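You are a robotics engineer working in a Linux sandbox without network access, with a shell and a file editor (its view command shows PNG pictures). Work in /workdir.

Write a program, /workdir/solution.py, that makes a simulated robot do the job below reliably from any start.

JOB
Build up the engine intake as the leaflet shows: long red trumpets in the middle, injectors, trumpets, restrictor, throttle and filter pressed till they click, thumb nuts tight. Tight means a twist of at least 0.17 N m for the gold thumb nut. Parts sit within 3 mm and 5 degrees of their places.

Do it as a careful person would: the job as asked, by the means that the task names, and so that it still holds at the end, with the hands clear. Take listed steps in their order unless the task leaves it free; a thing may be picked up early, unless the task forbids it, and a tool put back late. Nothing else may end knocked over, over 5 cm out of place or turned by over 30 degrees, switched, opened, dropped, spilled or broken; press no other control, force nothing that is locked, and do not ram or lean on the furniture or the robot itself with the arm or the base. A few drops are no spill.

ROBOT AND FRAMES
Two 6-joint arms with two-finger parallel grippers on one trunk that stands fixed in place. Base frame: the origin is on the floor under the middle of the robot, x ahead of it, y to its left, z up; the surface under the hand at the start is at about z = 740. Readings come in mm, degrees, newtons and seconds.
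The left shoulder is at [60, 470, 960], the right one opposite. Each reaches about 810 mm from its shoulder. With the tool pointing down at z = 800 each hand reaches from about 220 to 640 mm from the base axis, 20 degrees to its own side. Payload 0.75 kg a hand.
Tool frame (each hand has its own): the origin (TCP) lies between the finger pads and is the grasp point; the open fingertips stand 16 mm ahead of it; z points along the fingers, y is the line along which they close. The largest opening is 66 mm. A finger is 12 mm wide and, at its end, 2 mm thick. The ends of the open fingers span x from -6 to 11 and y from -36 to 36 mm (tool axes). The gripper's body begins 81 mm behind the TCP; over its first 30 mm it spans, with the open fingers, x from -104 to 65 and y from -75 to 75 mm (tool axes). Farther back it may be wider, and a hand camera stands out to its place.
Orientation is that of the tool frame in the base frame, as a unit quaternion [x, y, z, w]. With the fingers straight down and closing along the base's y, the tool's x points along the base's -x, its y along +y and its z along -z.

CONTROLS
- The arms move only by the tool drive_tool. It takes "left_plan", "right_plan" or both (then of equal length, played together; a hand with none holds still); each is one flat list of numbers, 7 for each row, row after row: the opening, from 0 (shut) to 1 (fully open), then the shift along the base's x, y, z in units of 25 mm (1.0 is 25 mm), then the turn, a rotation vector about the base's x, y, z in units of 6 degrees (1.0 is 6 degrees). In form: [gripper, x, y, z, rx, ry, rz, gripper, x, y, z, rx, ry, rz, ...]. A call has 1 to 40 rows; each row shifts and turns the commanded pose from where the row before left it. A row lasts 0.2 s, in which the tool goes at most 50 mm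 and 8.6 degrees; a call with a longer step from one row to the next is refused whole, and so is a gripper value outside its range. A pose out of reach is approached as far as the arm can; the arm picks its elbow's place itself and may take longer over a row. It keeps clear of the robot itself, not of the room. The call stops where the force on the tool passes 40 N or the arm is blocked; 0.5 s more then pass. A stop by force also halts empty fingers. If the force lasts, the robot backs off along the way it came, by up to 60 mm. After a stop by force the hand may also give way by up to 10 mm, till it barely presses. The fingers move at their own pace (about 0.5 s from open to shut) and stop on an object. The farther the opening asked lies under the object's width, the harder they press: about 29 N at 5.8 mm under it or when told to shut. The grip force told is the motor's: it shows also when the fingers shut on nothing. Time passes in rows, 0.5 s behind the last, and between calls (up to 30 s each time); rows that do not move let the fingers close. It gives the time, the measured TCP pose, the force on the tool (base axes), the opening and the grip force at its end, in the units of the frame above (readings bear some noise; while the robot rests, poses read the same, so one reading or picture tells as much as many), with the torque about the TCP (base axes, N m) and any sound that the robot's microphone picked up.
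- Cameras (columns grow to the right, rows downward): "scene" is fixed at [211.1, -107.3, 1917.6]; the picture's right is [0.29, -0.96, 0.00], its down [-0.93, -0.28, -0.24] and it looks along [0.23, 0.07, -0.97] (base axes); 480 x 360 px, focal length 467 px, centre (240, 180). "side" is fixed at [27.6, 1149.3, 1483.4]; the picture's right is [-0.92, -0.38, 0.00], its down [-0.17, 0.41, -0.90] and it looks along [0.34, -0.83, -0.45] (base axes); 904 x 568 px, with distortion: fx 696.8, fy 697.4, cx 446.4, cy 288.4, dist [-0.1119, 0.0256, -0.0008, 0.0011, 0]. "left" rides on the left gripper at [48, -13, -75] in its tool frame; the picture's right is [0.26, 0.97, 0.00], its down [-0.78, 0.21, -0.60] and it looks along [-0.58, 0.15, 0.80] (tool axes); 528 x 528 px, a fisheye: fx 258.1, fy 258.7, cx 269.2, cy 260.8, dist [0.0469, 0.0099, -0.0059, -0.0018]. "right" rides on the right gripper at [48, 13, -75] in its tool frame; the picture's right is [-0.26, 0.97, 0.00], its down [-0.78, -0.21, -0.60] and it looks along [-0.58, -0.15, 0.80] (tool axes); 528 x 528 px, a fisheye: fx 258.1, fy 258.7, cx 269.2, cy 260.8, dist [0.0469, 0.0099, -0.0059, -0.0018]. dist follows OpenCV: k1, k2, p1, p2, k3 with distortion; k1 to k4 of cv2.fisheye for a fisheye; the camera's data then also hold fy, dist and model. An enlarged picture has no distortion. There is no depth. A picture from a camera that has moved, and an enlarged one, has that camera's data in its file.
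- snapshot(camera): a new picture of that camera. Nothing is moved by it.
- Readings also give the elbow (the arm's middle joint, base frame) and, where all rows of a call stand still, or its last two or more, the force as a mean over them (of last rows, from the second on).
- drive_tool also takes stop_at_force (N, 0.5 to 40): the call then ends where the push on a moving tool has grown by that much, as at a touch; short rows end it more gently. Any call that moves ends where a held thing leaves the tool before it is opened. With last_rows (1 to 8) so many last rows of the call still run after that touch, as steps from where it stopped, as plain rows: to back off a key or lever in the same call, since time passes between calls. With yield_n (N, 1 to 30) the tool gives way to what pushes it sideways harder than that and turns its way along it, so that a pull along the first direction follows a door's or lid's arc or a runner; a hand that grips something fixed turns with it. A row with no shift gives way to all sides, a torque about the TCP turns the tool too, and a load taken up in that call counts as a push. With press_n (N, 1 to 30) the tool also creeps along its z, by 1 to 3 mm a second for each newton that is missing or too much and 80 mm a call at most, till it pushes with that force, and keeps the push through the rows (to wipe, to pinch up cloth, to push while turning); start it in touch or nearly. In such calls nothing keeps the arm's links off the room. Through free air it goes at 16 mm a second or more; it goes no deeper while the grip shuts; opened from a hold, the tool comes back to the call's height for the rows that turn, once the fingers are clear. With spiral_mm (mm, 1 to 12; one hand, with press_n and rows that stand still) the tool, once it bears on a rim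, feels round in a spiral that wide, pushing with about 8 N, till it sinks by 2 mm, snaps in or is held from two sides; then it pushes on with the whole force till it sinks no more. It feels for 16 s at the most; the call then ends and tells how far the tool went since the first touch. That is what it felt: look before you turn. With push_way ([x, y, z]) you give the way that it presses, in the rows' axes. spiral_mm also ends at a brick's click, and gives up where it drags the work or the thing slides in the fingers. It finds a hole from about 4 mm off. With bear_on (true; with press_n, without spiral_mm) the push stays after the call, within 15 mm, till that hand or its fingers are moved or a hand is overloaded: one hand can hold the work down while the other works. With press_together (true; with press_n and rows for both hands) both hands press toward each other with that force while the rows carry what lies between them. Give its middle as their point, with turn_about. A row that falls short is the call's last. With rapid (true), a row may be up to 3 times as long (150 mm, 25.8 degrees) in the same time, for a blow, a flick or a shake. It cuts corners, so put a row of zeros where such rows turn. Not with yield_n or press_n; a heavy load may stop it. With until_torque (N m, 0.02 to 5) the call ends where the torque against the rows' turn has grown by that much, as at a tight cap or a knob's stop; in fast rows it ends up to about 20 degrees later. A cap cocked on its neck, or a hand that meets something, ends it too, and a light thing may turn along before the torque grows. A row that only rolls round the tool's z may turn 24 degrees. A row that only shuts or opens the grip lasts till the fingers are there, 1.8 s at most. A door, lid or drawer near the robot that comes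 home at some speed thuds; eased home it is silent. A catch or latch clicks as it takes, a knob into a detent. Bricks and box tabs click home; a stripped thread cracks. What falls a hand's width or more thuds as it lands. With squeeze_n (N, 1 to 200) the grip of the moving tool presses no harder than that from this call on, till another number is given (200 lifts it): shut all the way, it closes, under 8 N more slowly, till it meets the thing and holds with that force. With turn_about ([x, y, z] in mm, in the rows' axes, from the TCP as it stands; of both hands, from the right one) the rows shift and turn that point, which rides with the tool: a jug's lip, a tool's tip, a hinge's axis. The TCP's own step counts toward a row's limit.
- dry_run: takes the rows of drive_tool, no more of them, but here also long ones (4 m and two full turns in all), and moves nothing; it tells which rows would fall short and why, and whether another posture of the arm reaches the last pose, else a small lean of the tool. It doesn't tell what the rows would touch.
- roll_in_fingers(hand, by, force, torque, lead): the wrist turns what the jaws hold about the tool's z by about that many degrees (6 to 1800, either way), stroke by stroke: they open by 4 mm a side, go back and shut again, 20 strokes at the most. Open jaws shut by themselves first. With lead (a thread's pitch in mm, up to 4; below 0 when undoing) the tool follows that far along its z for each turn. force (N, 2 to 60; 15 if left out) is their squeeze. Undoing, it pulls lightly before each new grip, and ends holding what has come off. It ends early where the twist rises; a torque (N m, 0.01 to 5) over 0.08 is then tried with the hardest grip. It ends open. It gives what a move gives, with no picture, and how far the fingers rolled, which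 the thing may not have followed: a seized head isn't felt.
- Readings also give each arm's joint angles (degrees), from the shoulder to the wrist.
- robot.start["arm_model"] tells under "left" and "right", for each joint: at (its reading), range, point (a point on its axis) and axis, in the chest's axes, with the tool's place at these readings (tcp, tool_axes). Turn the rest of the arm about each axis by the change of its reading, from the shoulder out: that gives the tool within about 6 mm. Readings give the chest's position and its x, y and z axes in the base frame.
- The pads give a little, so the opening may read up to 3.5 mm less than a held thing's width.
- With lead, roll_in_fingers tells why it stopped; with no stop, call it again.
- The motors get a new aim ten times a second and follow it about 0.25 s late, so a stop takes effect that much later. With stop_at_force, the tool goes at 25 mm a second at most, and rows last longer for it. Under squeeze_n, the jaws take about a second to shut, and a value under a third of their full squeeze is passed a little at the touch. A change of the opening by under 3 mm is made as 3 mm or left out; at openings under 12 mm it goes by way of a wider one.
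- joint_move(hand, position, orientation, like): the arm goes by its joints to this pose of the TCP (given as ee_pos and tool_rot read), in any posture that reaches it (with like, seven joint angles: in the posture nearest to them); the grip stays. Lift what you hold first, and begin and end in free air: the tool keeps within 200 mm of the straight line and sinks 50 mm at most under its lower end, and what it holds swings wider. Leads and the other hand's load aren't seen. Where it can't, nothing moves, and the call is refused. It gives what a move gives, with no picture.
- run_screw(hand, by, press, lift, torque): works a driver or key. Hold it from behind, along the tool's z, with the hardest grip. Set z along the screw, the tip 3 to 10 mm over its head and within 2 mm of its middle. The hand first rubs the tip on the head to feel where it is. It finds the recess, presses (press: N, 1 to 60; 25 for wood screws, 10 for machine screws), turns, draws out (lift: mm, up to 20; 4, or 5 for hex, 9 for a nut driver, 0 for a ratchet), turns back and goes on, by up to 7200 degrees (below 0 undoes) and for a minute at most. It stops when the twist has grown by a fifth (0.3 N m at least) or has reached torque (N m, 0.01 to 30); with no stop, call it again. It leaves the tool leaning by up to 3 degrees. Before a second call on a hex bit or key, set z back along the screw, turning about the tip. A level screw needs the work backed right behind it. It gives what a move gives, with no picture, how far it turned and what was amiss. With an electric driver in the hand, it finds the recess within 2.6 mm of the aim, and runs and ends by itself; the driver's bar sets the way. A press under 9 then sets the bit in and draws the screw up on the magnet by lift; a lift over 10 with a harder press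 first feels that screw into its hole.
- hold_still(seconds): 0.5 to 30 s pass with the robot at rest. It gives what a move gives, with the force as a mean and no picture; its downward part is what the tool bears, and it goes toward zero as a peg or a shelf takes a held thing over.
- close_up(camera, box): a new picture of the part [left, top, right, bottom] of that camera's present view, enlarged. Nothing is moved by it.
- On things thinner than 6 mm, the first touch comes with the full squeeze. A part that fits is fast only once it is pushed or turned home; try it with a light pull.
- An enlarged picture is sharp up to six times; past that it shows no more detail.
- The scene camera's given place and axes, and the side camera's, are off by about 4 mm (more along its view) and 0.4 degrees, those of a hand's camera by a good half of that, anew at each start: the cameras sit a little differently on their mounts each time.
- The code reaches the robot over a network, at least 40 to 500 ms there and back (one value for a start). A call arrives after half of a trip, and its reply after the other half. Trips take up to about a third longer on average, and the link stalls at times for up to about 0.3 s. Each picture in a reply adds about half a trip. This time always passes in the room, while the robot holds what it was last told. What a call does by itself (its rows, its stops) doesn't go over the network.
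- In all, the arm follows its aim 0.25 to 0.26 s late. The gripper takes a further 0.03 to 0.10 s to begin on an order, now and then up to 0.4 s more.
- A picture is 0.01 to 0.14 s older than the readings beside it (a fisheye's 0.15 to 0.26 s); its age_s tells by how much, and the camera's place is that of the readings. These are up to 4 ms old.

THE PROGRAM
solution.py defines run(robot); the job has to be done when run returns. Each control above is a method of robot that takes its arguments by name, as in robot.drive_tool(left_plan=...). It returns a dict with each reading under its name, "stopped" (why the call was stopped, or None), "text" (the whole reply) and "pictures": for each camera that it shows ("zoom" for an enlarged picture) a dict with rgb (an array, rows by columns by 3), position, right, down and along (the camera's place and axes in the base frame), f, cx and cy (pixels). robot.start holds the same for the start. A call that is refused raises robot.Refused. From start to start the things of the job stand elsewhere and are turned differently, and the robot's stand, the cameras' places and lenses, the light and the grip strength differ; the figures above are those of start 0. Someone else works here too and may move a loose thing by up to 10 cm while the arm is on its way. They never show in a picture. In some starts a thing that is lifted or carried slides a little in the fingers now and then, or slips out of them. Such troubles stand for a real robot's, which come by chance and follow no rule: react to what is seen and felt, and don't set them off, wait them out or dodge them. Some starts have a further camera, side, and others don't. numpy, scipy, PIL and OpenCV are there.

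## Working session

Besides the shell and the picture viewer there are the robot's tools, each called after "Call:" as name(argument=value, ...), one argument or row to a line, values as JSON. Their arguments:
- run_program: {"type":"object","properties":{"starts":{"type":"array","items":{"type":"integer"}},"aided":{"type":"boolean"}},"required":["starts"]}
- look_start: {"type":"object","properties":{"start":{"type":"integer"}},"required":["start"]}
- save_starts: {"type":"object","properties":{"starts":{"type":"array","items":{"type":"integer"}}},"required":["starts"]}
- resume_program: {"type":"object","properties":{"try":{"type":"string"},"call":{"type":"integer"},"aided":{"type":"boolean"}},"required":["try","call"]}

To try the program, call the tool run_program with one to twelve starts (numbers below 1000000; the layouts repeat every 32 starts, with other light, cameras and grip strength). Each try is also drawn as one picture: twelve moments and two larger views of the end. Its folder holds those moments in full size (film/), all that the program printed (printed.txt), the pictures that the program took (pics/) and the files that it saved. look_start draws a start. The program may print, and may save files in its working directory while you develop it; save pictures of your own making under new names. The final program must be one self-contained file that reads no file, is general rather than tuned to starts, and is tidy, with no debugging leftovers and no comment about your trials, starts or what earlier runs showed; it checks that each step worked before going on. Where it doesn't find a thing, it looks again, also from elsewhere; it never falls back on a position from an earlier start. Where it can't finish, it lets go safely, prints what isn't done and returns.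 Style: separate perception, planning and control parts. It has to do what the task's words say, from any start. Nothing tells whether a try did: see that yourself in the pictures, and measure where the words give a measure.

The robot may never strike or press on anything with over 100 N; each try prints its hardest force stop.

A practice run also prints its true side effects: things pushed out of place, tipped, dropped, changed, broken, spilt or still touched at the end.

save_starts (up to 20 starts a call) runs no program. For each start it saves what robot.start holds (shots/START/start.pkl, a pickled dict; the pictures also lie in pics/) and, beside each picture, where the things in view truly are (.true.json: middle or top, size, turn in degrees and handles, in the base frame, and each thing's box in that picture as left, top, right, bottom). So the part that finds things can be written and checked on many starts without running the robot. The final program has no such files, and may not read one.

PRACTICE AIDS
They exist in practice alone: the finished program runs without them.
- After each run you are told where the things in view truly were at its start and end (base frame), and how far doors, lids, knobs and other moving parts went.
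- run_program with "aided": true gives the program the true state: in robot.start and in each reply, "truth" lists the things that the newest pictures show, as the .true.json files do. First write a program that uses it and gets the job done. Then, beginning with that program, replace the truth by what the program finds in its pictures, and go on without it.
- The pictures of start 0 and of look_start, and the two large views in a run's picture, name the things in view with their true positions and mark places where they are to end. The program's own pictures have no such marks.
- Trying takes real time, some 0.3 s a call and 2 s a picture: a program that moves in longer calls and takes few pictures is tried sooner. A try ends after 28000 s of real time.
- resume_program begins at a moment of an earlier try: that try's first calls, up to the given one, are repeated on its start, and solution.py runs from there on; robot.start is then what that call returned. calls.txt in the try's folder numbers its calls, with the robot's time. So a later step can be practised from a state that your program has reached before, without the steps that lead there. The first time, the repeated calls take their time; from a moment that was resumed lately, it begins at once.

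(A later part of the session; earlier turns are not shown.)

```bash
cd /workdir; cat src/f_plan*
```

```text
# ======================================================================================
# Planning
# ======================================================================================
LONGEST_REACH = 582.0
PICK_LIFT, RELAY_COST, LOWEST_PINCH = 40.0, 6.0, TABLE_Z + 11
EASY_ELBOW, LOOSE_TOP = 60 * DEG, TABLE_Z + 78
JOINT_RANGE = np.array([[-100, -60, 36, -115, 16, -165], [100, 67, 150, 115, 120, 165]]) * DEG
SLANTS, ALL_ROUND = np.arange(-180, 180, 5) * DEG, np.arange(-180, 180, 10)
# The least and the most lean of the tool, and the most that its heading differs from the arm's own.
USUAL, UTMOST = (8 * DEG, 57 * DEG, 92 * DEG), (-62 * DEG, 77 * DEG, 165 * DEG)


class Grip:
    """A way to hold a kind: the height of the pinch on its axis, its width there, the spins of the tool about
    that axis (degrees), its weight, the squeeze, and the push that it gets in this grip (N). With a roll
    (degrees) the jaws close on it out of level."""

    spot = PINCH

    def __init__(self, height, width, spins=ALL_ROUND, weight=0.4, squeeze=200, push=0, slack=12.0, roll=0):
        self.height, self.width, self.spins, self.roll = height, width, np.multiply(spins, DEG), roll * DEG
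        self.weight, self.squeeze, self.push = weight, squeeze, push
        self.opening = min(width + slack, FULL_OPENING)

    def poses(self, T, roll=0.0):
        """The tool's poses on a thing at T, for each slant against its axis and each spin."""
        point, R = apply(T, (0, 0, self.height)), T[:3, :3] @ hand_turn(self.spins, roll, SLANTS[:, None])
        poses = np.tile(np.eye(4), (*R.shape[:2], 1, 1))
        poses[..., :3, :3], poses[..., :3, 3] = R, np.r_[point[:2], max(point[2], LOWEST_PINCH)] - R @ self.spot
        return poses


class Press(Grip):
    """How the fingertips bear on a kind that clicks: at which height and how far apart. To reach a shoulder
    they pass the neck above it with some slack."""

    spot = TIP

    def __init__(self, height, width, spins=ALL_ROUND, slack=0.0):
        super().__init__(height, width, spins, slack=slack)


GRIPS = {
    INJECTOR: Grip(33, 16, (-6, 0, 6), push=20),
    PILLAR: Grip(40, 18),
    RAIL: Grip(12, 22, (-90, 90), 1.3),
    NUT: Grip(11.5, 22.5, weight=0.1),
    SHORT: Grip(31, 52),
    LONG: Grip(45, 52),
    COVER: Grip(74.5, 46, weight=3.3),
    RESTRICTOR: Grip(55, 43.5),
    THROTTLE: Grip(38.4, 35.8, weight=0.9, slack=7.5),
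    FILTER: Grip(59.5, 49, squeeze=14),
}
# Grips with which a thing is stood up or taken out of a tight spot, but not fitted.
SPARE_GRIPS = {
    INJECTOR: [Grip(52, 12)],
    PILLAR: [Grip(43, 18, roll=25), Grip(43, 18, roll=-25)],
    NUT: [Grip(4.5, 22.5, weight=0.1)],
    SHORT: [Grip(5, 42)],
    LONG: [Grip(5, 42)],
    RESTRICTOR: [Grip(8, 43.5)],
    THROTTLE: [Grip(0.6, 35.8, weight=0.9, slack=7.5)],
    FILTER: [Grip(4, 57, squeeze=14)],
}
PRESSES = {
    INJECTOR: Press(41, 0, (-6, 0, 6), slack=22),
    SHORT: Press(36, 44),
    LONG: Press(50, 44),
    RESTRICTOR: Press(59, 37.7),
    THROTTLE: Press(29.4, 38, slack=6),
    FILTER: Press(62.3, 14),
}


def ease(q):
    """How far joint angles stay from the ends of their useful range; negative if beyond."""
    return np.minimum(q - JOINT_RANGE[0], JOINT_RANGE[1] - q).min(-1)


def stretch(q):
    """How much straighter than is good the elbow is; there the friction shows as a large force."""
    return np.maximum(EASY_ELBOW - q[..., 2], 0)


def clearance(balls, poses, bodies, within, floor=TABLE_Z - 2):
    """For each pose, the least gap between balls that ride with it and the floor or the bodies."""
    poses = np.reshape(poses, (-1, 4, 4))
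    centres = balls[:, :3] @ poses[:, :3, :3].transpose(0, 2, 1) + poses[:, None, :3, 3]
    gaps = centres[..., 2] - floor
    low, high = centres.min((0, 1)), centres.max((0, 1))
    reach = within + balls[:, 3].max()
    for body in bodies:
        corners = np.vstack(body.corners())
        if (corners.min(0) - reach < high).all() and (corners.max(0) + reach > low).all():
            gaps = np.minimum(gaps, body.distance(centres, reach))
    return np.minimum((gaps - balls[:, 3]).min(1), within)


def has_room(arm, T, obstacles):
    """Whether the arm can take the hand, as it is now, to a pose, and the hand touches nothing there."""
    balls = hand_balls(arm.opening, arm.mount[:3, 3])
    return ease(arm.calibration.joints(T)) > -4 * DEG and clearance(balls, T, obstacles, 6.0)[0] > 0


def skin(kind):
    """Points that mark the bottom, the middle and the top of a kind."""
    grid = np.stack(np.meshgrid(*[np.linspace(a, b, int((b - a) / 14) + 2) for a, b in zip(kind.low[:2], kind.high[:2])],
                                [0, kind.height / 2, kind.height]), -1).reshape(-1, 3)
    if not kind.period:
        grid[:, :2] /= np.maximum(length(grid[:, :2]) / kind.high[0], 1)[:, None]
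    return grid


def natural_heading(arm, points):
    return np.arctan2(points[..., 1] - arm.shoulder[1], points[..., 0] - arm.shoulder[0])


def stance_costs(arm, poses, grip, obstacles, lift, limits=UTMOST):
    """What it costs to take each pose with the jaws open and to rise from it by `lift`: infinite if it can't
    be done, otherwise low where the arm is at ease, the hand has room and no like pose was tried in vain."""
    poses = np.asarray(poses)
    lean, roll = lean_of(poses), np.abs(roll_of(poses))
    askew = np.abs(wrap(heading_of(poses) - natural_heading(arm, poses[..., :3, 3])))
    costs = (askew / (60 * DEG)) ** 2 + ((lean - 22 * DEG) / (22 * DEG)) ** 2 + (roll / (15 * DEG)) ** 2
    possible = (lean > limits[0]) & (lean < limits[1]) & (askew < limits[2]) & (roll < 42 * DEG)
    if possible.any():
        joints = np.array([arm.calibration.joints(shifted(poses[possible], rise * UP)) for rise in (0, lift)])
        eases, strains = ease(joints).min(0), stretch(joints).max(0)
        costs[possible] += 3 * np.exp(-eases / (6 * DEG)) + (1 + grip.weight) * (strains / (14 * DEG)) ** 2
        possible[possible.copy()] = eases > 0
    if possible.any():
        balls = hand_balls(grip.opening, arm.mount[:3, 3])
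        balls[:, 3] += np.interp(-balls[:, 2], (-10, 70), (0, 4))
        room = np.min([clearance(balls, shifted(poses[possible], rise * UP), obstacles, 6.0) for rise in (0, 12, 25, 45)], 0)
        costs[possible] += np.where(room > 0, (6 - room) ** 2 / 6, np.inf)
        for tried in arm.tried:
            costs[possible] += [2 * np.exp(-apart(T, tried, 20, 12) ** 2) for T in poses[possible]]
    return np.where(possible, costs, np.inf)


def fouls(arm, poses, grip, body):
    """At which poses the hand touches the thing that it is to grip, on its way down or beside the pinch."""
    gap = lambda opening, rise: clearance(hand_balls(opening, arm.mount[:3, 3]), shifted(poses, rise * UP), [body], 3.0, 0)
    return (gap(grip.width + 3, 0) < 0) | (np.min([gap(grip.opening, rise) for rise in range(0, 60, 8)], 0) < 2)


def lowest(costs):
    return np.unravel_index(costs.argmin(), costs.shape)


def cheapest(transfers):
    return min(transfers, key=lambda transfer: transfer.cost, default=Transfer())


class Transfer:
    """How an arm takes a thing somewhere: the grip, the tool's poses and the thing's at both ends, and the cost."""

    def __init__(self, cost=np.inf, arm=None, thing=None, grip=None, pick=None, place=None, goal=None):
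        self.cost, self.arm, self.thing, self.grip = cost, arm, thing, grip
        self.pick, self.place, self.origin, self.goal = pick, place, thing and thing.T, goal
        self.final = True

    def then(self, rest):
        """Makes this the first leg of a longer way."""
        self.cost, self.final = self.cost + RELAY_COST + rest.cost, False
        return self


class Planner:
    """Plans transfers among things that stand still."""

    def __init__(self, arms, things, table):
        self.arms, self.things, self.table, self.known = arms, things, table, {}

    def around(self, thing):
        return [other for other in self.things if other is not thing]

    def stances(self, arm, thing, grip, T, lift, limits, roll=0.0):
        """The tool's poses on a thing at T, and their costs."""
        key = (arm, grip, T.tobytes(), limits, roll)
            poses = grip.poses(T, roll)
            costs = stance_costs(arm, poses, grip, self.around(thing), lift, limits)
            fine = np.isfinite(costs)
            if limits is UTMOST and not grip.roll and fine.any():
                costs[fine] += np.where(fouls(arm, poses[fine], grip, Body(thing.solids, T)), np.inf, 0)
            self.known[key] = poses, costs

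    def transfer(self, arm, thing, grip, source, goal, lift, limits=USUAL):
        """The best way for an arm to take a thing from one pose to another, which it enters from `lift` above."""
        picks, pick_costs = self.stances(arm, thing, grip, source, PICK_LIFT, limits, grip.roll)
        period, options = thing.kind.period if standing(goal) else 0, []
        for turn in np.arange(0, 6.2, period or 7) if np.isfinite(pick_costs).any() else ():
            places, place_costs = self.stances(arm, thing, grip, spun(goal, turn), lift, limits)
            costs = pick_costs[:, :, None] + place_costs[:, None, :]
            slant, a, b = lowest(np.where(np.eye(len(grip.spins)), costs, np.inf) if period else costs)
            if np.isfinite(costs[slant, a, b]) and (a == b or not period):
                reached = spun(goal, turn + grip.spins[b] - grip.spins[a]) if thing.kind.period else goal
                options.append(Transfer(costs[slant, a, b], arm, thing, grip, picks[slant, a], places[slant, b], reached))
        return cheapest(options)

    def free_spots(self, thing, posture):
        """The poses on the table at which a thing has room in a posture, and what their lack of room costs."""
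        kind, spots = thing.kind, []
        period = kind.period if standing(posture) else 2 * np.pi
        for yaw in np.arange(0, period or 0.1, 15 * DEG if period == np.pi else 45 * DEG):
            poses = np.array([upright(x, y, TABLE_Z, yaw) @ posture for x in range(260, 560, 30) for y in range(-390, 391, 30)])
            points = skin(kind) @ poses[0, :3, :3].T + poses[:, None, :3, 3]
            room = np.min([body.distance(points, 70.0).min(1) for body in self.around(thing)], 0)
            within = np.minimum(-self.table.distance(points).max(1), 60)
            costs = (np.maximum(45 - room, 0) / 20) ** 2 + (70 - room) / 50 + ((60 - within) / 30) ** 2
            spots += [spot for spot, r, w in zip(zip(poses, costs), room, within) if r > 14 and w > 15]
        return spots

    def resting_places(self, thing, arms, posture):
        """Various free poses for a thing in a posture, those first that are handy for all of the arms."""
        if thing.kind is INJECTOR and standing(posture):
            return [upright(*slot[:3, 3], yaw * DEG) for yaw in sorted(ALL_ROUND[::3], key=abs) for slot in free_slots(self.around(thing))]
        key, chosen = (thing, arms, posture.tobytes()), []
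            unhandy = lambda T: sum(((length(T[:2, 3] - arm.shoulder[:2]) - 480) / 140) ** 4 for arm in arms)
            for T, _ in sorted(self.free_spots(thing, posture), key=lambda spot: spot[1] + unhandy(spot[0])):
                if len(chosen) < 24 and all(apart(T, other, 55, 10) > 1 for other in chosen):
                    chosen.append(T)
            self.known[key] = chosen

    def way(self, thing, source, postures, goal, lift, limits):
        """The first leg of the best way to the goal on which a thing is set down in each of the postures in
        turn. It bears the cost of the whole way."""
        main, options = GRIPS[thing.kind], []
        if not postures:
            return cheapest(self.transfer(arm, thing, main, source, goal, lift) for arm in self.arms)
        grips = [main] + SPARE_GRIPS.get(thing.kind, []) * (limits is UTMOST)
        last = min(self.arms, key=lambda arm: self.stances(arm, thing, main, goal, lift, USUAL)[1].min())
        for arm, grip in itertools.product(self.arms, grips):
            if self.stances(arm, thing, grip, source, PICK_LIFT, limits, grip.roll)[1].min() < cheapest(options).cost - RELAY_COST:
                places = self.resting_places(thing, (arm, last if len(postures) == 1 else arm), postures[0])
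                legs = (self.transfer(arm, thing, grip, source, T, PICK_LIFT, limits) for T in places)
                legs = (leg.then(self.way(thing, leg.goal, postures[1:], goal, lift, limits)) for leg in legs if leg.arm)
                options += itertools.islice((leg for leg in legs if np.isfinite(leg.cost)), 4 - len(postures))
        return cheapest(options)

    def next_move(self, candidates, goal, lift):
        """The cheapest transfer that brings one of the candidates to the goal, or on its way there."""
        erect, lying = np.eye(4), candidates[0].kind.lying
        ways = lambda postures, limits: [self.way(thing, thing.T, postures, goal, lift, limits) for thing in candidates]
        best = cheapest(ways([], USUAL))
        if best.cost > RELAY_COST + 3:
            best = cheapest([best] + ways([erect], USUAL))
        for postures in ([erect], [erect, erect], [lying, erect]):
            if best.arm is None and postures[0] is not None:
                best = cheapest(ways(postures, UTMOST))
        return best

    def put_away(self, arm):
        """A pose for the hand's load and one for the tool: where it came from or, if it has shifted too much for that, elsewhere."""
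        thing = arm.load
        spins = ALL_ROUND * DEG if thing.kind.lying is not None else [0.0]
        postures = [posture for posture in (np.eye(4), thing.kind.lying) if posture is not None]
        for goal in itertools.chain([thing.move.origin], *(self.resting_places(thing, (arm,), posture) for posture in postures)):
            places = [spun(goal, spin) @ inv(arm.in_tool) for spin in spins]
            costs = stance_costs(arm, places, arm.grip, self.around(thing), PICK_LIFT)
            if np.isfinite(costs.min()):
                return spun(goal, spins[costs.argmin()]), places[costs.argmin()]
        return thing.move.origin, thing.move.pick


def polar(arm, T):
    """A pose as the wrist's distance, bearing and height from the shoulder, the heading against that
    bearing, the lean and the roll."""
    wrist = T[:3, 3] - T[:3, 2] * WRIST_TO_TCP - arm.shoulder
    bearing = np.arctan2(wrist[1], wrist[0])
    return np.array([length(wrist[:2]), bearing, wrist[2], wrap(heading_of(T) - bearing), lean_of(T), roll_of(T)])


def from_polar(arm, numbers):
    distance, bearing, height, heading, lean, roll = numbers
    distance = min(distance, np.sqrt(LONGEST_REACH ** 2 - height ** 2))
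    R = rot_z(bearing + heading) @ rot_x(roll) @ rot_y(np.pi - lean)
    return pose(R, arm.shoulder + (distance * np.cos(bearing), distance * np.sin(bearing), height) + R[:, 2] * WRIST_TO_TCP)


def unfolded(arm, numbers):
    """The pose for polar numbers, with the lean lessened as far as needed to keep the wrist bent."""
    numbers = np.array(numbers)
    while True:
        T = from_polar(arm, numbers)
        q = arm.calibration.joints(T)
        if numbers[4] < 0 or (q[4] > JOINT_RANGE[0, 4] - 2 * DEG and abs(q[3]) < JOINT_RANGE[1, 3] + 5 * DEG):
            return T
        numbers[4] -= 1 * DEG


def sweep(arm, A, B, step, turn_step):
    """Poses from A (left out) to B on a way that swings about the shoulder."""
    a, b = polar(arm, A), polar(arm, B)
    way = [unfolded(arm, a + (b - a) * t) for t in np.linspace(0, 1, 9)]
    count = int(np.ceil(sum(max(length(Q[:3, 3] - P[:3, 3]) / step, length(rotvec(Q[:3, :3] @ P[:3, :3].T)) / turn_step)
                            for P, Q in zip(way, way[1:]))))
    return [unfolded(arm, a + (b - a) * k / count) for k in range(1, count)] + [B]


def plan_route(arm, goal, balls, obstacles):
    """The corners of a way to the goal: up, across above all that stands or may stand there, and down."""
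    start, best = arm.tool, (-np.inf, None)
    raised = lambda T, z: unfolded(arm, polar(arm, shifted(T, (z - T[2, 3]) * UP)))
    at_ends = min(clearance(balls, [start, goal], obstacles, 20.0).min() - 1.0, 15.0)
    top = max(start[2, 3], goal[2, 3])
    for corners in [[goal]] + [[raised(start, z), raised(goal, z), goal] for z in np.arange(top, top + 240, 25)]:
        across, upright_leg = (15.0, LOOSE_TOP - 10), (min(at_ends, 3.0), TABLE_Z - 2)
        needs = [across] if len(corners) == 1 else [upright_leg, across, upright_leg]
        spare = min(clearance(balls, sweep(arm, A, B, 12.0, 5 * DEG), obstacles, 20.0, floor).min() - need
                    for A, B, (need, floor) in zip([start] + corners, corners, needs))
        if spare >= 0:
            return corners
        best = max(best, (spare, corners), key=lambda entry: entry[0])
    return best[1]


def plan_press(arms, part, obstacles):
    """The arm and the tool's pose for a press on a part."""
    press = PRESSES[part.kind]
    poses = press.poses(part.T)
    costs = np.array([stance_costs(arm, poses, press, obstacles, PICK_LIFT, USUAL) + 2 * (arm is not part.move.arm) for arm in arms])
    if np.isinf(costs.min()):
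        raise Trouble(f"no hand can press on the {part.kind.name}")
    which, slant, spin = lowest(costs)
    return arms[which], poses[slant, spin]


def plan_strokes(arms, nut, obstacles):
    """The arm, the lean and the first and last heading for the best strokes that screw a nut down. A stroke
    spans an odd number of half flutes, so that a nut that has followed it looks changed."""
    grip, options = GRIPS[NUT], []
    point = apply(nut, (0, 0, grip.height))
    for arm, lean in itertools.product(arms, np.arange(0, 56, 5) * DEG):
        headings = natural_heading(arm, point) + np.arange(90, -91, -5) * DEG
        poses = [hand_pose(point, heading, lean) for heading in headings]
        free = np.isfinite(stance_costs(arm, poses, grip, obstacles, 14))
        strains = stretch(np.array([arm.calibration.joints(T) for T in poses]))
        for strain in np.arange(0, 21, 4) * DEG:
            for a, b in np.flatnonzero(np.diff(np.r_[0, free & (strains <= strain), 0])).reshape(-1, 2):
                for span in np.arange(1.5, min((headings[a] - headings[b - 1]) / FLUTE + 0.01, 7)) * FLUTE:
                    merit = np.log(span) - lean / (80 * DEG) - (strain / (16 * DEG)) ** 2
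                    options.append((merit, arm, lean, (headings[a] + headings[b - 1]) / 2, span))
    if not options:
        raise Trouble("no hand can get at the nut")
    _, arm, lean, middle, span = max(options, key=lambda option: option[0])
    return arm, lean, middle + span / 2, middle - span / 2
```

```bash
cd /workdir; cat src/g_arm*
```

```text
# ======================================================================================
# Control: one arm
# ======================================================================================
ROW_SHIFT, ROW_TURN = 42.0, 7.5 * DEG
FAST_TURN = 1.5 * DEG   # a joint that ends a move with a longer row may coast on
PIXELS_PER_MM = 4.5
DITHER = np.array([0, 0, 0, 0, 0, 1.5]) * DEG
STIFFNESS = np.array([68, 265, 240, 58, 100, 18]) * 1000.0   # N mm per radian


class Calibration:
    """Where an arm's tool and camera truly are at a reading. The numbers are the offsets of the six
    joints, the shift of the shoulder and the twist of the camera on its mount."""

    SIGMA = np.r_[np.full(6, 2.5 * DEG), 8.0, 8.0, 3.0, spread(2.5, 0.3)]
    NOISE = spread(0.35, 0.1)

    def __init__(self, shoulder, mount):
        self.shoulder, self.mount = shoulder, mount
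        self.numbers, self.sightings = np.zeros(15), []

    def tool(self, q, numbers=None):
        numbers = self.numbers if numbers is None else numbers
        return shifted(tool_pose(q + numbers[:6]), self.shoulder + numbers[6:9])

    def camera(self, q, numbers=None):
        numbers = self.numbers if numbers is None else numbers
        return self.tool(q, numbers) @ self.mount @ nudge(numbers[9:])

    def joints(self, T):
        return joint_angles(shifted(T, -self.shoulder - self.numbers[6:9])) - self.numbers[:6]

    def learn(self, q, fit, true_pose):
        """Takes in a fit, made about the tool at the reading q, of a thing whose pose is known."""
        pivot = self.tool(q)
        covariance = np.linalg.inv(fit.info + np.diag(spread(30, 15) ** -2)) + np.diag(self.NOISE ** 2)
        seen = inv(self.camera(q)) @ fit.T @ inv(true_pose) @ pivot
        self.sightings = self.sightings[-39:] + [(q, inv(pivot), seen, np.linalg.inv(np.linalg.cholesky(covariance)))]
        misses = lambda n: np.array([w @ twist_of(back @ self.camera(at, n) @ T) for at, back, T, w in self.sightings])
        for _ in range(2):
            now = misses(self.numbers)
            trust = (1 + (now ** 2).mean(1, keepdims=True) / 6) ** -0.5
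            J = np.array([((misses(self.numbers + 1e-3 * s) - now) * trust).ravel() * 1e3 for s in np.diag(self.SIGMA)]).T
            self.numbers = self.numbers - self.SIGMA * np.linalg.solve(
                J.T @ J + np.eye(15), J.T @ (now * trust).ravel() + self.numbers / self.SIGMA)


def jacobian(q, spot=PINCH):
    """How a spot of the tool moves and the tool turns with each joint."""
    T = tool_pose(q)
    moved = [tool_pose(q + 1e-6 * e) for e in np.eye(6)]
    turn = lambda D: np.array([D[2, 1], D[0, 2], D[1, 0]])
    return np.array([np.r_[apply(M, spot) - apply(T, spot), turn(M[:3, :3] @ T[:3, :3].T)] for M in moved]).T * 1e6


def give(q, down):
    """How far the joints give under a force (N) that presses the pinch down."""
    return -down * jacobian(q)[2] / STIFFNESS


def friction(q, weight):
    """How far the command must lie from the joint angles q for them to stay there with a weight (N) in
    the hand: the middle and the half width of the band in which friction holds them."""
    load, sag = 6.3 * np.sin(q[1] + ELBOW_OFFSET) + 2.4 * np.sin(q[1] + q[2]) + 1.4, give(q, weight)
    middle = -np.array([0, 0.155 * load, 0.37, 0, 0, 0]) * DEG - sag
    return middle, np.array([0.17, 0.1 * load, 0.35, 0.03, 0.03, 0.03]) * DEG + 0.55 * np.abs(sag)


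class Arm:
    """Moves one arm along true poses, making up for its offsets and for the friction and the give of
    its joints. `sense` tells for each joint where in its band of friction it is (-1 to 1). In free air
    the command follows from that and from where the arm has got to; while the hand touches something
    it is kept in `command`."""

    def __init__(self, robot, name):
        self.robot, self.name = robot, name
        self.take(robot.start)
        self.shoulder = np.add(robot.start["chest position"], robot.start["arm_model"][name]["point"][1]).round()
        self.mount = inv(self.read_pose) @ View.of(robot.start["pictures"][name]).T
        self.calibration = Calibration(self.shoulder, self.mount)
        self.sense, self.borne, self.command = np.zeros(6), 0.0, None
        self.aim_opening = FULL_OPENING
        self.load, self.grip, self.in_tool = None, None, None
        self.sounds, self.tried = [], []

    def take(self, reply):
        read = lambda key: np.array(reply[f"{self.name}_{key}"], float)
        self.read_pose = pose(Rotation.from_quat(read("tool_rot")).as_matrix(), read("ee_pos"))
        self.force, self.moment, self.opening = read("force"), read("moment"), float(read("opening"))
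        self.reply, self.stopped = reply, reply.get("stopped") or ""

    @property
    def q(self):
        return joint_angles(shifted(self.read_pose, -self.shoulder))

    @property
    def tool(self):
        return self.calibration.tool(self.q)

    def holds(self, grip):
        return abs(self.opening - grip.width + 1) < 0.22 * grip.width + 1

    def play(self, rows, **options):
        """Drives the rows; tells whether they all ran."""
        for first in range(0, len(rows), 40):
            plan = [float(number) for row in rows[first:first + 40] for number in row]
            self.take(self.robot.drive_tool(**{f"{self.name}_plan": plan}, **options))
            self.sounds.append(str(self.reply.get("heard")))
            if self.stopped:
                self.command = self.q if "now the measured one" in self.stopped else None
                break
        if self.load and not self.holds(self.grip):
            raise Mishap(f"the {self.load.kind.name} has left the fingers")
        return not self.stopped

    def still(self, count=1):
        return [[self.aim_opening / FULL_OPENING, 0, 0, 0, 0, 0, 0]] * count

    def holding_command(self, q):
        middle, band = friction(q, self.borne)
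        return q + middle + band * self.sense

    def present_command(self):
        return self.holding_command(self.q) if self.command is None else self.command

    def send(self, start, commands, touching=False, rest=0, **options):
        """Takes the command through these joint angles, one to a row. The wrist follows small turns only
        along with larger ones, so the hand rolls a little to and fro in rows that hardly turn it."""
        path, rows = [start], []
        for k, q in enumerate(commands):
            turning = np.abs(q - path[-1]).max() > 3 * DEG
            path.append(q if turning else q + DITHER / 2 * (-1) ** (len(commands) - k))
        poses = [tool_pose(q) for q in [*path, commands[-1] + DITHER, commands[-1]]]
        for A, B in zip(poses, poses[1:]):
            shift, turn = B[:3, 3] - A[:3, 3], rotvec(B[:3, :3] @ A[:3, :3].T)
            parts = int(max(length(shift) / 49.5, length(turn) / (8.5 * DEG))) + 1
            rows += [[self.aim_opening / FULL_OPENING, *shift / (25 * parts), *turn / (6 * DEG * parts)]] * parts
        self.command = commands[-1] if touching else None
        return self.play(rows + self.still(rest), **options)

    def go(self, joints, down=0.0, **options):
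        """Takes the arm through these joint angles, bearing down with a force (N) on what it touches."""
        start, commands, way = self.present_command(), [], [self.q, *joints]
        self.borne = self.grip.weight if self.load else 0.0
        for last, q in zip(way, joints):
            self.sense = np.clip(self.sense + (q - last) / (0.03 * DEG), -1, 1)
            commands.append(self.holding_command(q) + give(q, down))
        ran = self.send(start, commands, **options)
        if self.command is None:
            band = friction(self.q, self.borne)[1]
            slid = (np.ptp(way, axis=0) > 1.5 * band) & (np.abs(way[-1] - way[-2]) < FAST_TURN)
            self.sense = np.where(slid, self.sense, np.clip(self.sense + (way[-1] - self.q) / band, -1, 1))
        return ran

    def follow(self, poses, opening=None, **options):
        """Goes through poses, one to a row."""
        self.aim_opening = self.aim_opening if opening is None else opening
        return self.go([self.calibration.joints(T) for T in poses], **options)

    def slide(self, goal, step=ROW_SHIFT, **options):
        """Goes straight to a pose."""
        return self.follow(between(self.tool, goal, step), **options)

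    def rise(self, height):
        return self.slide(shifted(self.tool, height * UP), 12)

    def swing(self, point, lean, heading, **options):
        """Turns the tool about the upright through a point that it pinches."""
        start = heading + wrap(heading_of(self.tool) - heading)
        headings = np.linspace(start, heading, int(abs(heading - start) / (8 * DEG)) + 2)[1:]
        return self.follow([hand_pose(point, h, lean) for h in headings], **options)

    def offset(self, goal):
        """Where the foot of the load is, seen from its goal."""
        return (self.tool @ self.in_tool)[:3, 3] - goal[:3, 3]

    def push(self, force, touch=None, rows=3):
        """Bears down with a force (N) on what the hand touches, or met at the joint angles `touch`; with no
        force, the arm relaxes."""
        q, start = self.q if touch is None else touch, self.present_command()
        self.sense, self.borne = np.clip(give(q, force) / (0.5 * DEG), -1, 1), 0.0
        goal = self.holding_command(q) + give(q, force)
        return self.send(start, [start + (goal - start) * k / rows for k in range(1, rows + 1)], touching=True, rest=1)

    def shoulder_turn(self, q, drop):
        """The turn of the shoulder alone that lowers the pinch by `drop`."""
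        return np.eye(6)[1] * -drop / jacobian(q + self.calibration.numbers[:6])[2, 1]

    def above(self, T, height):
        """The pose from which a dip by `height` leads to T."""
        q = self.calibration.joints(T)
        return self.calibration.tool(q - self.shoulder_turn(q, height))

    def dip(self, drop, **options):
        """Lowers the hand by the shoulder alone, which keeps the friction of the other joints out of its way."""
        turn, rows = self.shoulder_turn(self.q, drop), int(abs(drop) / 3) + 1
        return self.go([self.q + turn * k / rows for k in range(1, rows + 1)], **options)

    def gap_to(self, goal, across, along, spot, turn):
        """The gap between the tool and a goal, and how the joints close it. Its units are `along` for a spot of
        the tool on the way of a dip, `across` beside that way, and `turn` for the tool's turn."""
        J, tool = jacobian(self.q + self.calibration.numbers[:6], spot), self.tool
        scale = np.diag(1 / np.r_[across, across, along, np.full(3, turn)])
        scale[:2, 2] = -J[:2, 1] / J[2, 1] / across
        return scale @ J, scale @ np.r_[apply(goal, spot) - apply(tool, spot), rotvec(goal[:3, :3] @ tool[:3, :3].T)]

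    def settle(self, goal, across, along, spot=PINCH, turn=1.3 * DEG, tries=7):
        """Corrects the pose till the gap to a goal is within its units; a small gap is partly chance."""
        for _ in range(tries):
            J, gap = self.gap_to(goal, across, along, spot, turn)
            size = max(length(gap[:2]), abs(gap[2]), length(gap[3:]) / 1.5)
            if size < 1:
                return True
            self.go([self.q + self.correction(J, gap) * np.interp(size, (1, 4), (0.7, 1))])
        return False

    def creep(self, goal, spot):
        """Goes slowly to a pose close by, in touch with something."""
        step = self.correction(*self.gap_to(goal, 0.6, 1.0, spot, 1.5 * DEG))
        rows = int(length(goal[:3, 3] - self.tool[:3, 3]) / 3) + 1
        return self.go([self.q + step * k / rows for k in range(1, rows + 1)], touching=True)

    def correction(self, J, gap):
        """The cheapest change of the joints that closes a gap. Each of the big joints brings in an error when it
        moves, above all when it turns back, so it is left alone if its part matters little."""
        options = []
        for big in itertools.product((0, 1), repeat=3):
            free = np.r_[big, 1, 1, 1]
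            step = np.linalg.solve((J * free).T @ (J * free) + np.eye(6) / (6 * DEG) ** 2, (J * free).T @ gap)
            errors = free * np.array([0.04, 0.06, 0.06, 0, 0, 0]) * DEG * np.where(step * self.sense < 0, 2, 1)
            options.append((((J @ step - gap) ** 2).sum() + ((J * errors) ** 2).sum(), step))
        return min(options, key=lambda option: option[0])[1]

    def set_jaws(self, opening, squeeze=200):
        self.aim_opening = opening
        self.play(self.still(), squeeze_n=squeeze)

    def heard(self, sound):
        return any(sound in heard for heard in self.sounds)

    def look(self, around=None, radius=np.inf):
        """A picture from the hand, enlarged to a ball about a point if that is small, and the reading it belongs to."""
        whole = View.of(self.robot.start["pictures"][self.name])
        whole.T = self.calibration.camera(self.q)
        distance = 1.0 if around is None else length(around - whole.T[:3, 3])
        half = max(whole.focal[0] * radius / distance, 44)
        if half > 170:
            view = View.of(self.robot.snapshot(camera=self.name)["pictures"][self.name])
        else:
            middle = np.clip(whole.project(around), half, whole.size - half)
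            box = [float(v) for v in np.r_[middle - half, middle + half]]
            view = View.of(self.robot.close_up(camera=self.name, box=box)["pictures"]["zoom"])
            view = view.shrunk(min(1.0, PIXELS_PER_MM * distance / view.focal[0]))
        q = joint_angles(shifted(view.T @ inv(self.mount), -self.shoulder))
        view.T = self.calibration.camera(q)
        return view, q
```

```bash
cd /workdir; cat src/i_job*
```

```text
# ======================================================================================
# The job
# ======================================================================================
# Where a hand looks at the jig from: x and y (toward its own side) from the jig, height, heading
# against the arm's own, and lean.
SIGHTING_STANCES = ((-130, 110, 215, 0, 15), (-170, 20, 200, 45, 30), (-60, 190, 190, -35, 35), (-150, 60, 185, 10, 38),
                    (-110, 150, 240, -40, 5), (-190, 90, 180, 50, 8), (-70, 60, 200, 0, 28))
# Where a hand looks over the table from: x, y (toward its own side) and heading (outward).
SEARCH_STANCES = ((400, 400, 10), (400, 170, -30), (230, 300, -15))
PUSHES = (8, 14, 20, 25, 29, 32)   # N
PRESS_LIMITS = (25, 25, 32, 32, 32, 32, 32)
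AIMS = [rot_z(k * 137 * DEG)[:, 0] * miss for k, miss in enumerate((0, 0, 0.8, 0.8, 0.8, 0, 1.2, 1.2, 1.2, 1.2, 1.2))]


class Job:
    def __init__(self, robot):
        self.arms = [Arm(robot, name) for name in ("left", "right")]
        self.bench = Bench(robot)
        self.done = []

    # ---- moving about

    def travel(self, arm, goal, opening=None):
        balls = hand_balls(max(arm.opening, opening or 0), arm.mount[:3, 3])
        if arm.load:
            balls = np.vstack([balls, np.pad(apply(arm.in_tool, skin(arm.load.kind)), ((0, 0), (0, 1)))])
        for _ in range(3):
            corners, poses = plan_route(arm, goal, balls, self.bench.others(arm.load)), []
            for A, B in zip([arm.tool] + corners, corners):
                if length(twist_of(inv(A) @ B) / spread(3, 1)) > 1 or B is goal:
                    poses += sweep(arm, A, B, ROW_SHIFT, ROW_TURN) + [B]
            if arm.follow(poses[:-1], opening):
                return
            arm.rise(20)
        raise Mishap(f"the {arm.name} arm was stopped on its way")

    def park(self, *arms):
        for arm in arms:
            side = np.sign(arm.shoulder[1])
            parked = hand_pose(np.array([230, side * 680, 1080.0]), side * 45 * DEG, 10 * DEG)
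            if length(arm.tool[:3, 3] - parked[:3, 3]) > 40:
                self.travel(arm, parked)

    def make_room(self, arm):
        self.park(*[other for other in self.arms if other is not arm])

    def calibrate(self, arm):
        self.make_room(arm)
        side = np.sign(arm.shoulder[1])
        for x, y, z, heading, lean in SIGHTING_STANCES:
            point = apply(self.bench.jig.T, (x, side * y, z))
            T = hand_pose(point, natural_heading(arm, point) + side * heading * DEG, lean * DEG)
            self.travel(arm, from_polar(arm, polar(arm, T)), FULL_OPENING)
            self.bench.sight_jig(arm, *((8, 3) if len(arm.calibration.sightings) < 2 else (4, 1.5)))
        if len(arm.calibration.sightings) < 4:
            raise Mishap(f"the {arm.name} hand doesn't see the jig")

    # ---- taking and setting down

    def pick(self, move):
        """Takes a thing up, unless a close look shows that the plan for it no longer holds; tells whether it did."""
        arm, thing, grip = move.arm, move.thing, move.grip
        self.make_room(arm)
        self.travel(arm, shifted(move.pick, PICK_LIFT * UP), grip.opening)
        self.bench.check_loose(arm, thing)
        seen = thing.T if thing.kind.period else spun(thing.T, -yaw_of(inv(move.origin) @ thing.T))
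        if apart(move.origin, seen, 8, 10) > 1:
            return False
        move.pick, move.origin = seen @ inv(move.origin) @ move.pick, seen
        arm.tried.append(move.pick)
        arm.slide(shifted(move.pick, 4 * UP), 15)
        arm.settle(move.pick, 1.0, 1.2)
        arm.set_jaws(0, grip.squeeze)
        if not arm.holds(grip):
            arm.set_jaws(grip.opening)
            self.bench.forget(thing)
            raise Mishap(f"the fingers missed the {thing.kind.name}")
        arm.load, arm.grip, arm.in_tool, thing.move = thing, grip, lined_up(inv(arm.tool) @ thing.T), move
        arm.rise(PICK_LIFT + 5)
        self.bench.check_load(arm)
        return True

    def carrying_pose(self, arm, goal, planned):
        """The tool's pose that puts the load at a goal, as near to a planned pose as the load's symmetry allows."""
        period, turn = arm.load.kind.period, yaw_of(inv(goal) @ planned @ arm.in_tool)
        return spun(goal, np.round(turn / period) * period if period else turn) @ inv(arm.in_tool)

    def lower(self, arm, goal, gap):
        """Lets the load down to a gap above its goal, giving way sideways; tells whether it got there."""
        R, foot = arm.tool[:3, :3], arm.in_tool[:3, 3]
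        while True:
            before = arm.offset(goal)
            point = apply(arm.tool, foot) - np.r_[np.clip(before[:2], -0.7, 0.7), min(before[2] - gap + 3, 20)]
            arm.creep(pose(R, point - R @ foot), foot)
            if not gap + 2 < arm.offset(goal)[2] < before[2] - 2.5:
                return arm.offset(goal)[2] <= gap + 2

    def release(self, arm):
        arm.load = None
        arm.push(0)
        arm.set_jaws(arm.grip.opening)
        arm.rise(PICK_LIFT)

    def aim(self, arm, goal, planned, depth):
        """Brings the load to just above a goal that takes it `depth` deep, and dips it in; tells whether it went in."""
        start = arm.above(shifted(self.carrying_pose(arm, goal, planned), depth * UP), 5.5)
        arm.slide(start, 5)
        arm.settle(start, 0.6, 2.5, arm.in_tool[:3, 3], (0.45 if arm.load.kind.high[1] > 100 else 1.3) * DEG)
        arm.dip(arm.offset(goal)[2] - depth + 5, touching=True)
        if depth and arm.offset(goal)[2] > depth - 3:
            arm.push(4)
        return not depth or arm.offset(goal)[2] < depth - 3

    def put_down(self, arm, goal, planned):
        """Sets the load on the table, or an injector into the rack."""
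        thing = arm.load
        depth = RACK.height - RACK_FLOOR_Z if thing.kind is INJECTOR and standing(goal) else 0
        self.travel(arm, shifted(self.carrying_pose(arm, goal, planned), (depth + 16) * UP))
        for shift in AIMS:
            self.bench.find_load(arm)
            if self.aim(arm, shifted(goal, shift), planned, depth):
                break
            arm.push(0)
            arm.rise(14)
        self.lower(arm, goal, -6)
        thing.T, thing.astray = shifted(goal, arm.offset(goal) * (1, 1, 0)), not standing(goal)
        self.release(arm)

    # ---- fitting parts

    def hover(self, move, seat):
        """Holds the load above its seat and looks at both; returns where the seat is seen to be."""
        arm, goal = move.arm, self.bench.jig.T @ seat.T
        high = shifted(self.carrying_pose(arm, goal, move.place), (seat.depth + 16) * UP)
        if length(arm.offset(goal)[:2]) > 10:
            self.travel(arm, high)
        else:
            arm.slide(high, 8)
        self.bench.check_load(arm)
        self.bench.sight_jig(arm, 2, 0.7)
        goal = self.bench.find_seat(arm, seat)
        T = self.carrying_pose(arm, goal, move.place)
        if abs(lean_of(T) - lean_of(move.place)) > 4 * DEG and not has_room(arm, T, self.bench.others(arm.load)):
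            raise Mishap(f"the {arm.load.kind.name} lies askew in the fingers")
        return goal

    def bed_down(self, arm, goal, seat):
        """Lets a load that has entered its seat down into it; tells whether it rests there."""
        self.lower(arm, goal, seat.rest)
        arm.push(5)
        self.bench.check_load(arm)
        off = inv(goal) @ arm.load.T
        return off[2, 3] < seat.rest + 3 and length(off[:2, 3]) < 3.5 and tilt_of(off) < 4 * DEG

    def press(self, arm, part, most):
        """Pushes down ever harder till the part clicks, the hand slides or `most` (N) is reached."""
        touch, start = arm.q, arm.tool[2, 3]
        for force in PUSHES:
            if arm.heard("snap") or force > most or arm.tool[2, 3] < start - 7:
                break
            arm.push(force, touch)
        part.clicked = arm.heard("snap")

    def insert(self, move, seat):
        arm, part = move.arm, move.thing
        for shift in AIMS:
            goal = self.hover(move, seat)
            arm.sounds, part.seat = [], seat
            entered = self.aim(arm, shifted(goal, shift), move.place, seat.depth)
            if entered and self.bed_down(arm, goal, seat) or arm.heard("snap"):
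                break
            arm.push(0)
            arm.rise(seat.depth + 10 - arm.offset(goal)[2])
            part.seat = None
        else:
            arm.tried.append(move.place)
            raise Mishap(f"the {part.kind.name} doesn't go in")
        self.press(arm, part, arm.grip.push)
        part.T = shifted(goal, (0 if part.clicked else seat.rest) * UP)
        self.release(arm)

    def press_home(self, part, most):
        """Presses from above on a part that rests in its seat, with up to `most` (N)."""
        press = PRESSES[part.kind]
        arm, T = plan_press(self.arms, part, self.bench.others(part))
        arm.tried.append(T)
        self.make_room(arm)
        self.travel(arm, shifted(T, 35 * UP), press.opening)
        self.bench.check_seated(arm, part)
        point = apply(part.T, (0, 0, press.height))
        start = arm.above(shifted(T, point - apply(T, TIP)), 5.5)
        arm.slide(shifted(start, 2 * UP), 8)
        arm.settle(start, 0.6, 2.0, TIP)
        arm.sounds = []
        arm.set_jaws(press.width)
        arm.dip(apply(arm.tool, TIP)[2] - point[2] + 3, touching=True)
        self.press(arm, part, most)
        arm.push(0)
        arm.set_jaws(press.opening)
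        arm.rise(PICK_LIFT)
        self.bench.check_seated(arm, part)

    def stroke(self, arm, nut, lean, first, last):
        """Turns a nut by one stroke. Tells whether the fingers were felt to slide round it: they then ride over
        its flutes or work their way off it, which ends the stroke."""
        grip, point = GRIPS[NUT], apply(nut.T, (0, 0, 10.5))
        T = hand_pose(point, first, lean)
        if arm.tool[2, 3] > T[2, 3] + 8:
            arm.slide(shifted(T, 3 * UP), 8)
        arm.settle(T, 1.5, 1.2)
        arm.set_jaws(0)
        start, openings, worked_off = apply(arm.tool, PINCH), [arm.opening], False
        for heading in np.linspace(first, last, max(3, int(np.ceil((first - last) / (33 * DEG)))) + 1)[1:]:
            if arm.holds(grip) and not worked_off:
                arm.swing(point - 0.3 * UP, lean, heading, down=3, touching=True)
                openings.append(arm.opening)
                worked_off = length((apply(arm.tool, PINCH) - start)[:2]) > 5
        arm.push(0)
        arm.set_jaws(grip.opening)
        arm.swing(point + 3 * UP, lean, first)
        return worked_off or np.ptp(openings) > 0.55

    def screw_down(self, nut):
        """Turns a nut till it is down and its flutes show that it withstands the hardest grip, which slides
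        round it only at about twice the twist that is asked for. The higher it seems to stand, the more
        strokes it has to withstand."""
        arm, lean, first, last = plan_strokes(self.arms, nut.T, self.bench.others(nut))
        self.make_room(arm)
        self.travel(arm, hand_pose(apply(nut.T, (0, 0, 35)), first, lean), GRIPS[NUT].opening)
        self.bench.check_seated(arm, nut)
        withstood = 0
        for _ in range(int(12 * 2 * np.pi / (first - last))):
            before, slid = yaw_of(nut.T), self.stroke(arm, nut, lean, first, last)
            rise, turn = self.bench.check_seated(arm, nut), abs(wrap(yaw_of(nut.T) - before, FLUTE))
            withstood = 0 if turn > 5 * DEG else withstood + (slid and turn < 3.5 * DEG)
            if withstood >= max(3, 2 * rise) and rise < 3.5:
                arm.rise(PICK_LIFT)
                return
        raise Mishap("a nut didn't get tight")

    # ---- the steps

    def planner(self):
        return Planner(self.arms, self.bench.things, self.bench.table)

    def bring(self, seat, candidates=None):
        """Takes a part to its seat, by way of the table if no hand can do that in one go; returns it. A part
        that has come to rest on something else is taken first."""
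        loose = self.bench.loose(seat.kind)
        candidates = candidates or [thing for thing in loose if apply(thing.T, skin(thing.kind))[:, 2].min() > TABLE_Z + 11] or loose
        if not candidates:
            raise Mishap(f"no {seat.kind.name} was found")
        for _ in range(7):
            move = self.planner().next_move(candidates, self.bench.jig.T @ seat.T, seat.depth + 12)
            if move.arm is None:
                break
            if not self.pick(move):
                continue
            if move.final:
                self.insert(move, seat)
                return move.thing
            self.put_down(move.arm, move.goal, move.place)
        raise Mishap(f"no hand can bring the {seat.kind.name} to its place")

    def look_at(self, part):
        """Makes sure that a part that was set on the jig is there."""
        arm, above = part.move.arm, shifted(part.move.place, PICK_LIFT * UP)
        if length(arm.tool[:3, 3] - above[:3, 3]) > 25:
            self.make_room(arm)
            self.travel(arm, above, GRIPS[part.kind].opening)
        self.bench.check_seated(arm, part)

    def askew(self, part):
        """How far a part that has a front is turned from its place."""
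        return abs(wrap(yaw_of(part.T) - yaw_of(self.bench.jig.T))) if part.kind.period == 2 * np.pi else 0.0

    def install(self, seat):
        """Sets a part in its seat and presses or screws it home. A click locks its turn, so a part that is
        askew before that is taken up again."""
        part = self.bench.occupant(seat) or self.bring(seat)
        self.look_at(part)
        if part.kind is NUT:
            self.screw_down(part)
        for most in PRESS_LIMITS if part.kind in PRESSES else ():
            if not part.clicked and self.askew(part) > 3 * DEG:
                part.seat = None
                part = self.bring(seat, [part])
                self.look_at(part)
            if not part.clicked:
                self.press_home(part, most)
        if part.kind in PRESSES and not part.clicked:
            raise Mishap(f"the {part.kind.name} didn't click")

    def empty_hands(self):
        """Puts away what the hands still hold, and takes them out of the way."""
        for arm in self.arms:
            thing = arm.load
            if thing and thing.seat is None and arm.holds(arm.grip):
                self.put_down(arm, *self.planner().put_away(arm))
            elif thing:
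                if thing.seat:
                    thing.T, thing.astray = shifted(self.bench.jig.T @ thing.seat.T, thing.seat.rest * UP), True
                else:
                    self.bench.forget(thing)
                self.release(arm)
        self.park(*self.arms)

    def look_round(self, thoroughly):
        """Looks over the table; for what the scene camera doesn't show, if need be also with the hands' cameras."""
        self.empty_hands()
        self.bench.survey()
        for arm, (x, y, heading) in itertools.product(self.arms, SEARCH_STANCES):
            if thoroughly and any(self.bench.missing(kind) for kind in LOOSE_KINDS):
                side = np.sign(arm.shoulder[1])
                self.make_room(arm)
                self.travel(arm, hand_pose(np.array([x, side * y, 1010.0]), side * heading * DEG, -10 * DEG), FULL_OPENING)
                self.bench.survey_from(arm)

    def persist(self, step, *arguments):
        """Does a step; after a mishap it looks round and tries again."""
        for attempt in range(7):
            try:
                if attempt:
                    self.look_round(thoroughly=attempt > 1)
                return step(*arguments)
            except Mishap as mishap:
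                reason = str(mishap)
        raise Trouble(reason)

    def in_order(self, seats):
        """The seats of a step, those first that lie farthest from the parts, so that no part is carried past its like."""
        middle = np.mean([thing.T[1, 3] for thing in self.bench.loose(seats[0].kind)] or [0])
        return sorted(seats, key=lambda seat: -abs((self.bench.jig.T @ seat.T)[1, 3] - middle))

    def find_jig(self):
        if self.bench.jig is None:
            raise Mishap("the jig wasn't found")

    def prepare(self):
        self.persist(self.find_jig)
        for arm in self.arms:
            self.persist(self.calibrate, arm)

    def do_step(self, name, seats):
        for seat in self.in_order(seats):
            for arm in self.arms:
                arm.tried = []
            self.persist(self.install, seat)
        self.done.append(name)


def run(robot):
    job = Job(robot)
    try:
        job.prepare()
        for name, seats in LEAFLET_STEPS:
            job.do_step(name, seats)
    except (Trouble, robot.Refused) as trouble:
        print(f"Stopped, as {trouble}. Not done:", ", ".join(name for name, _ in LEAFLET_STEPS if name not in job.done))
    try:
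        job.empty_hands()
    except (Mishap, robot.Refused) as trouble:
        print(f"The hands are not clear, as {trouble}.")
```

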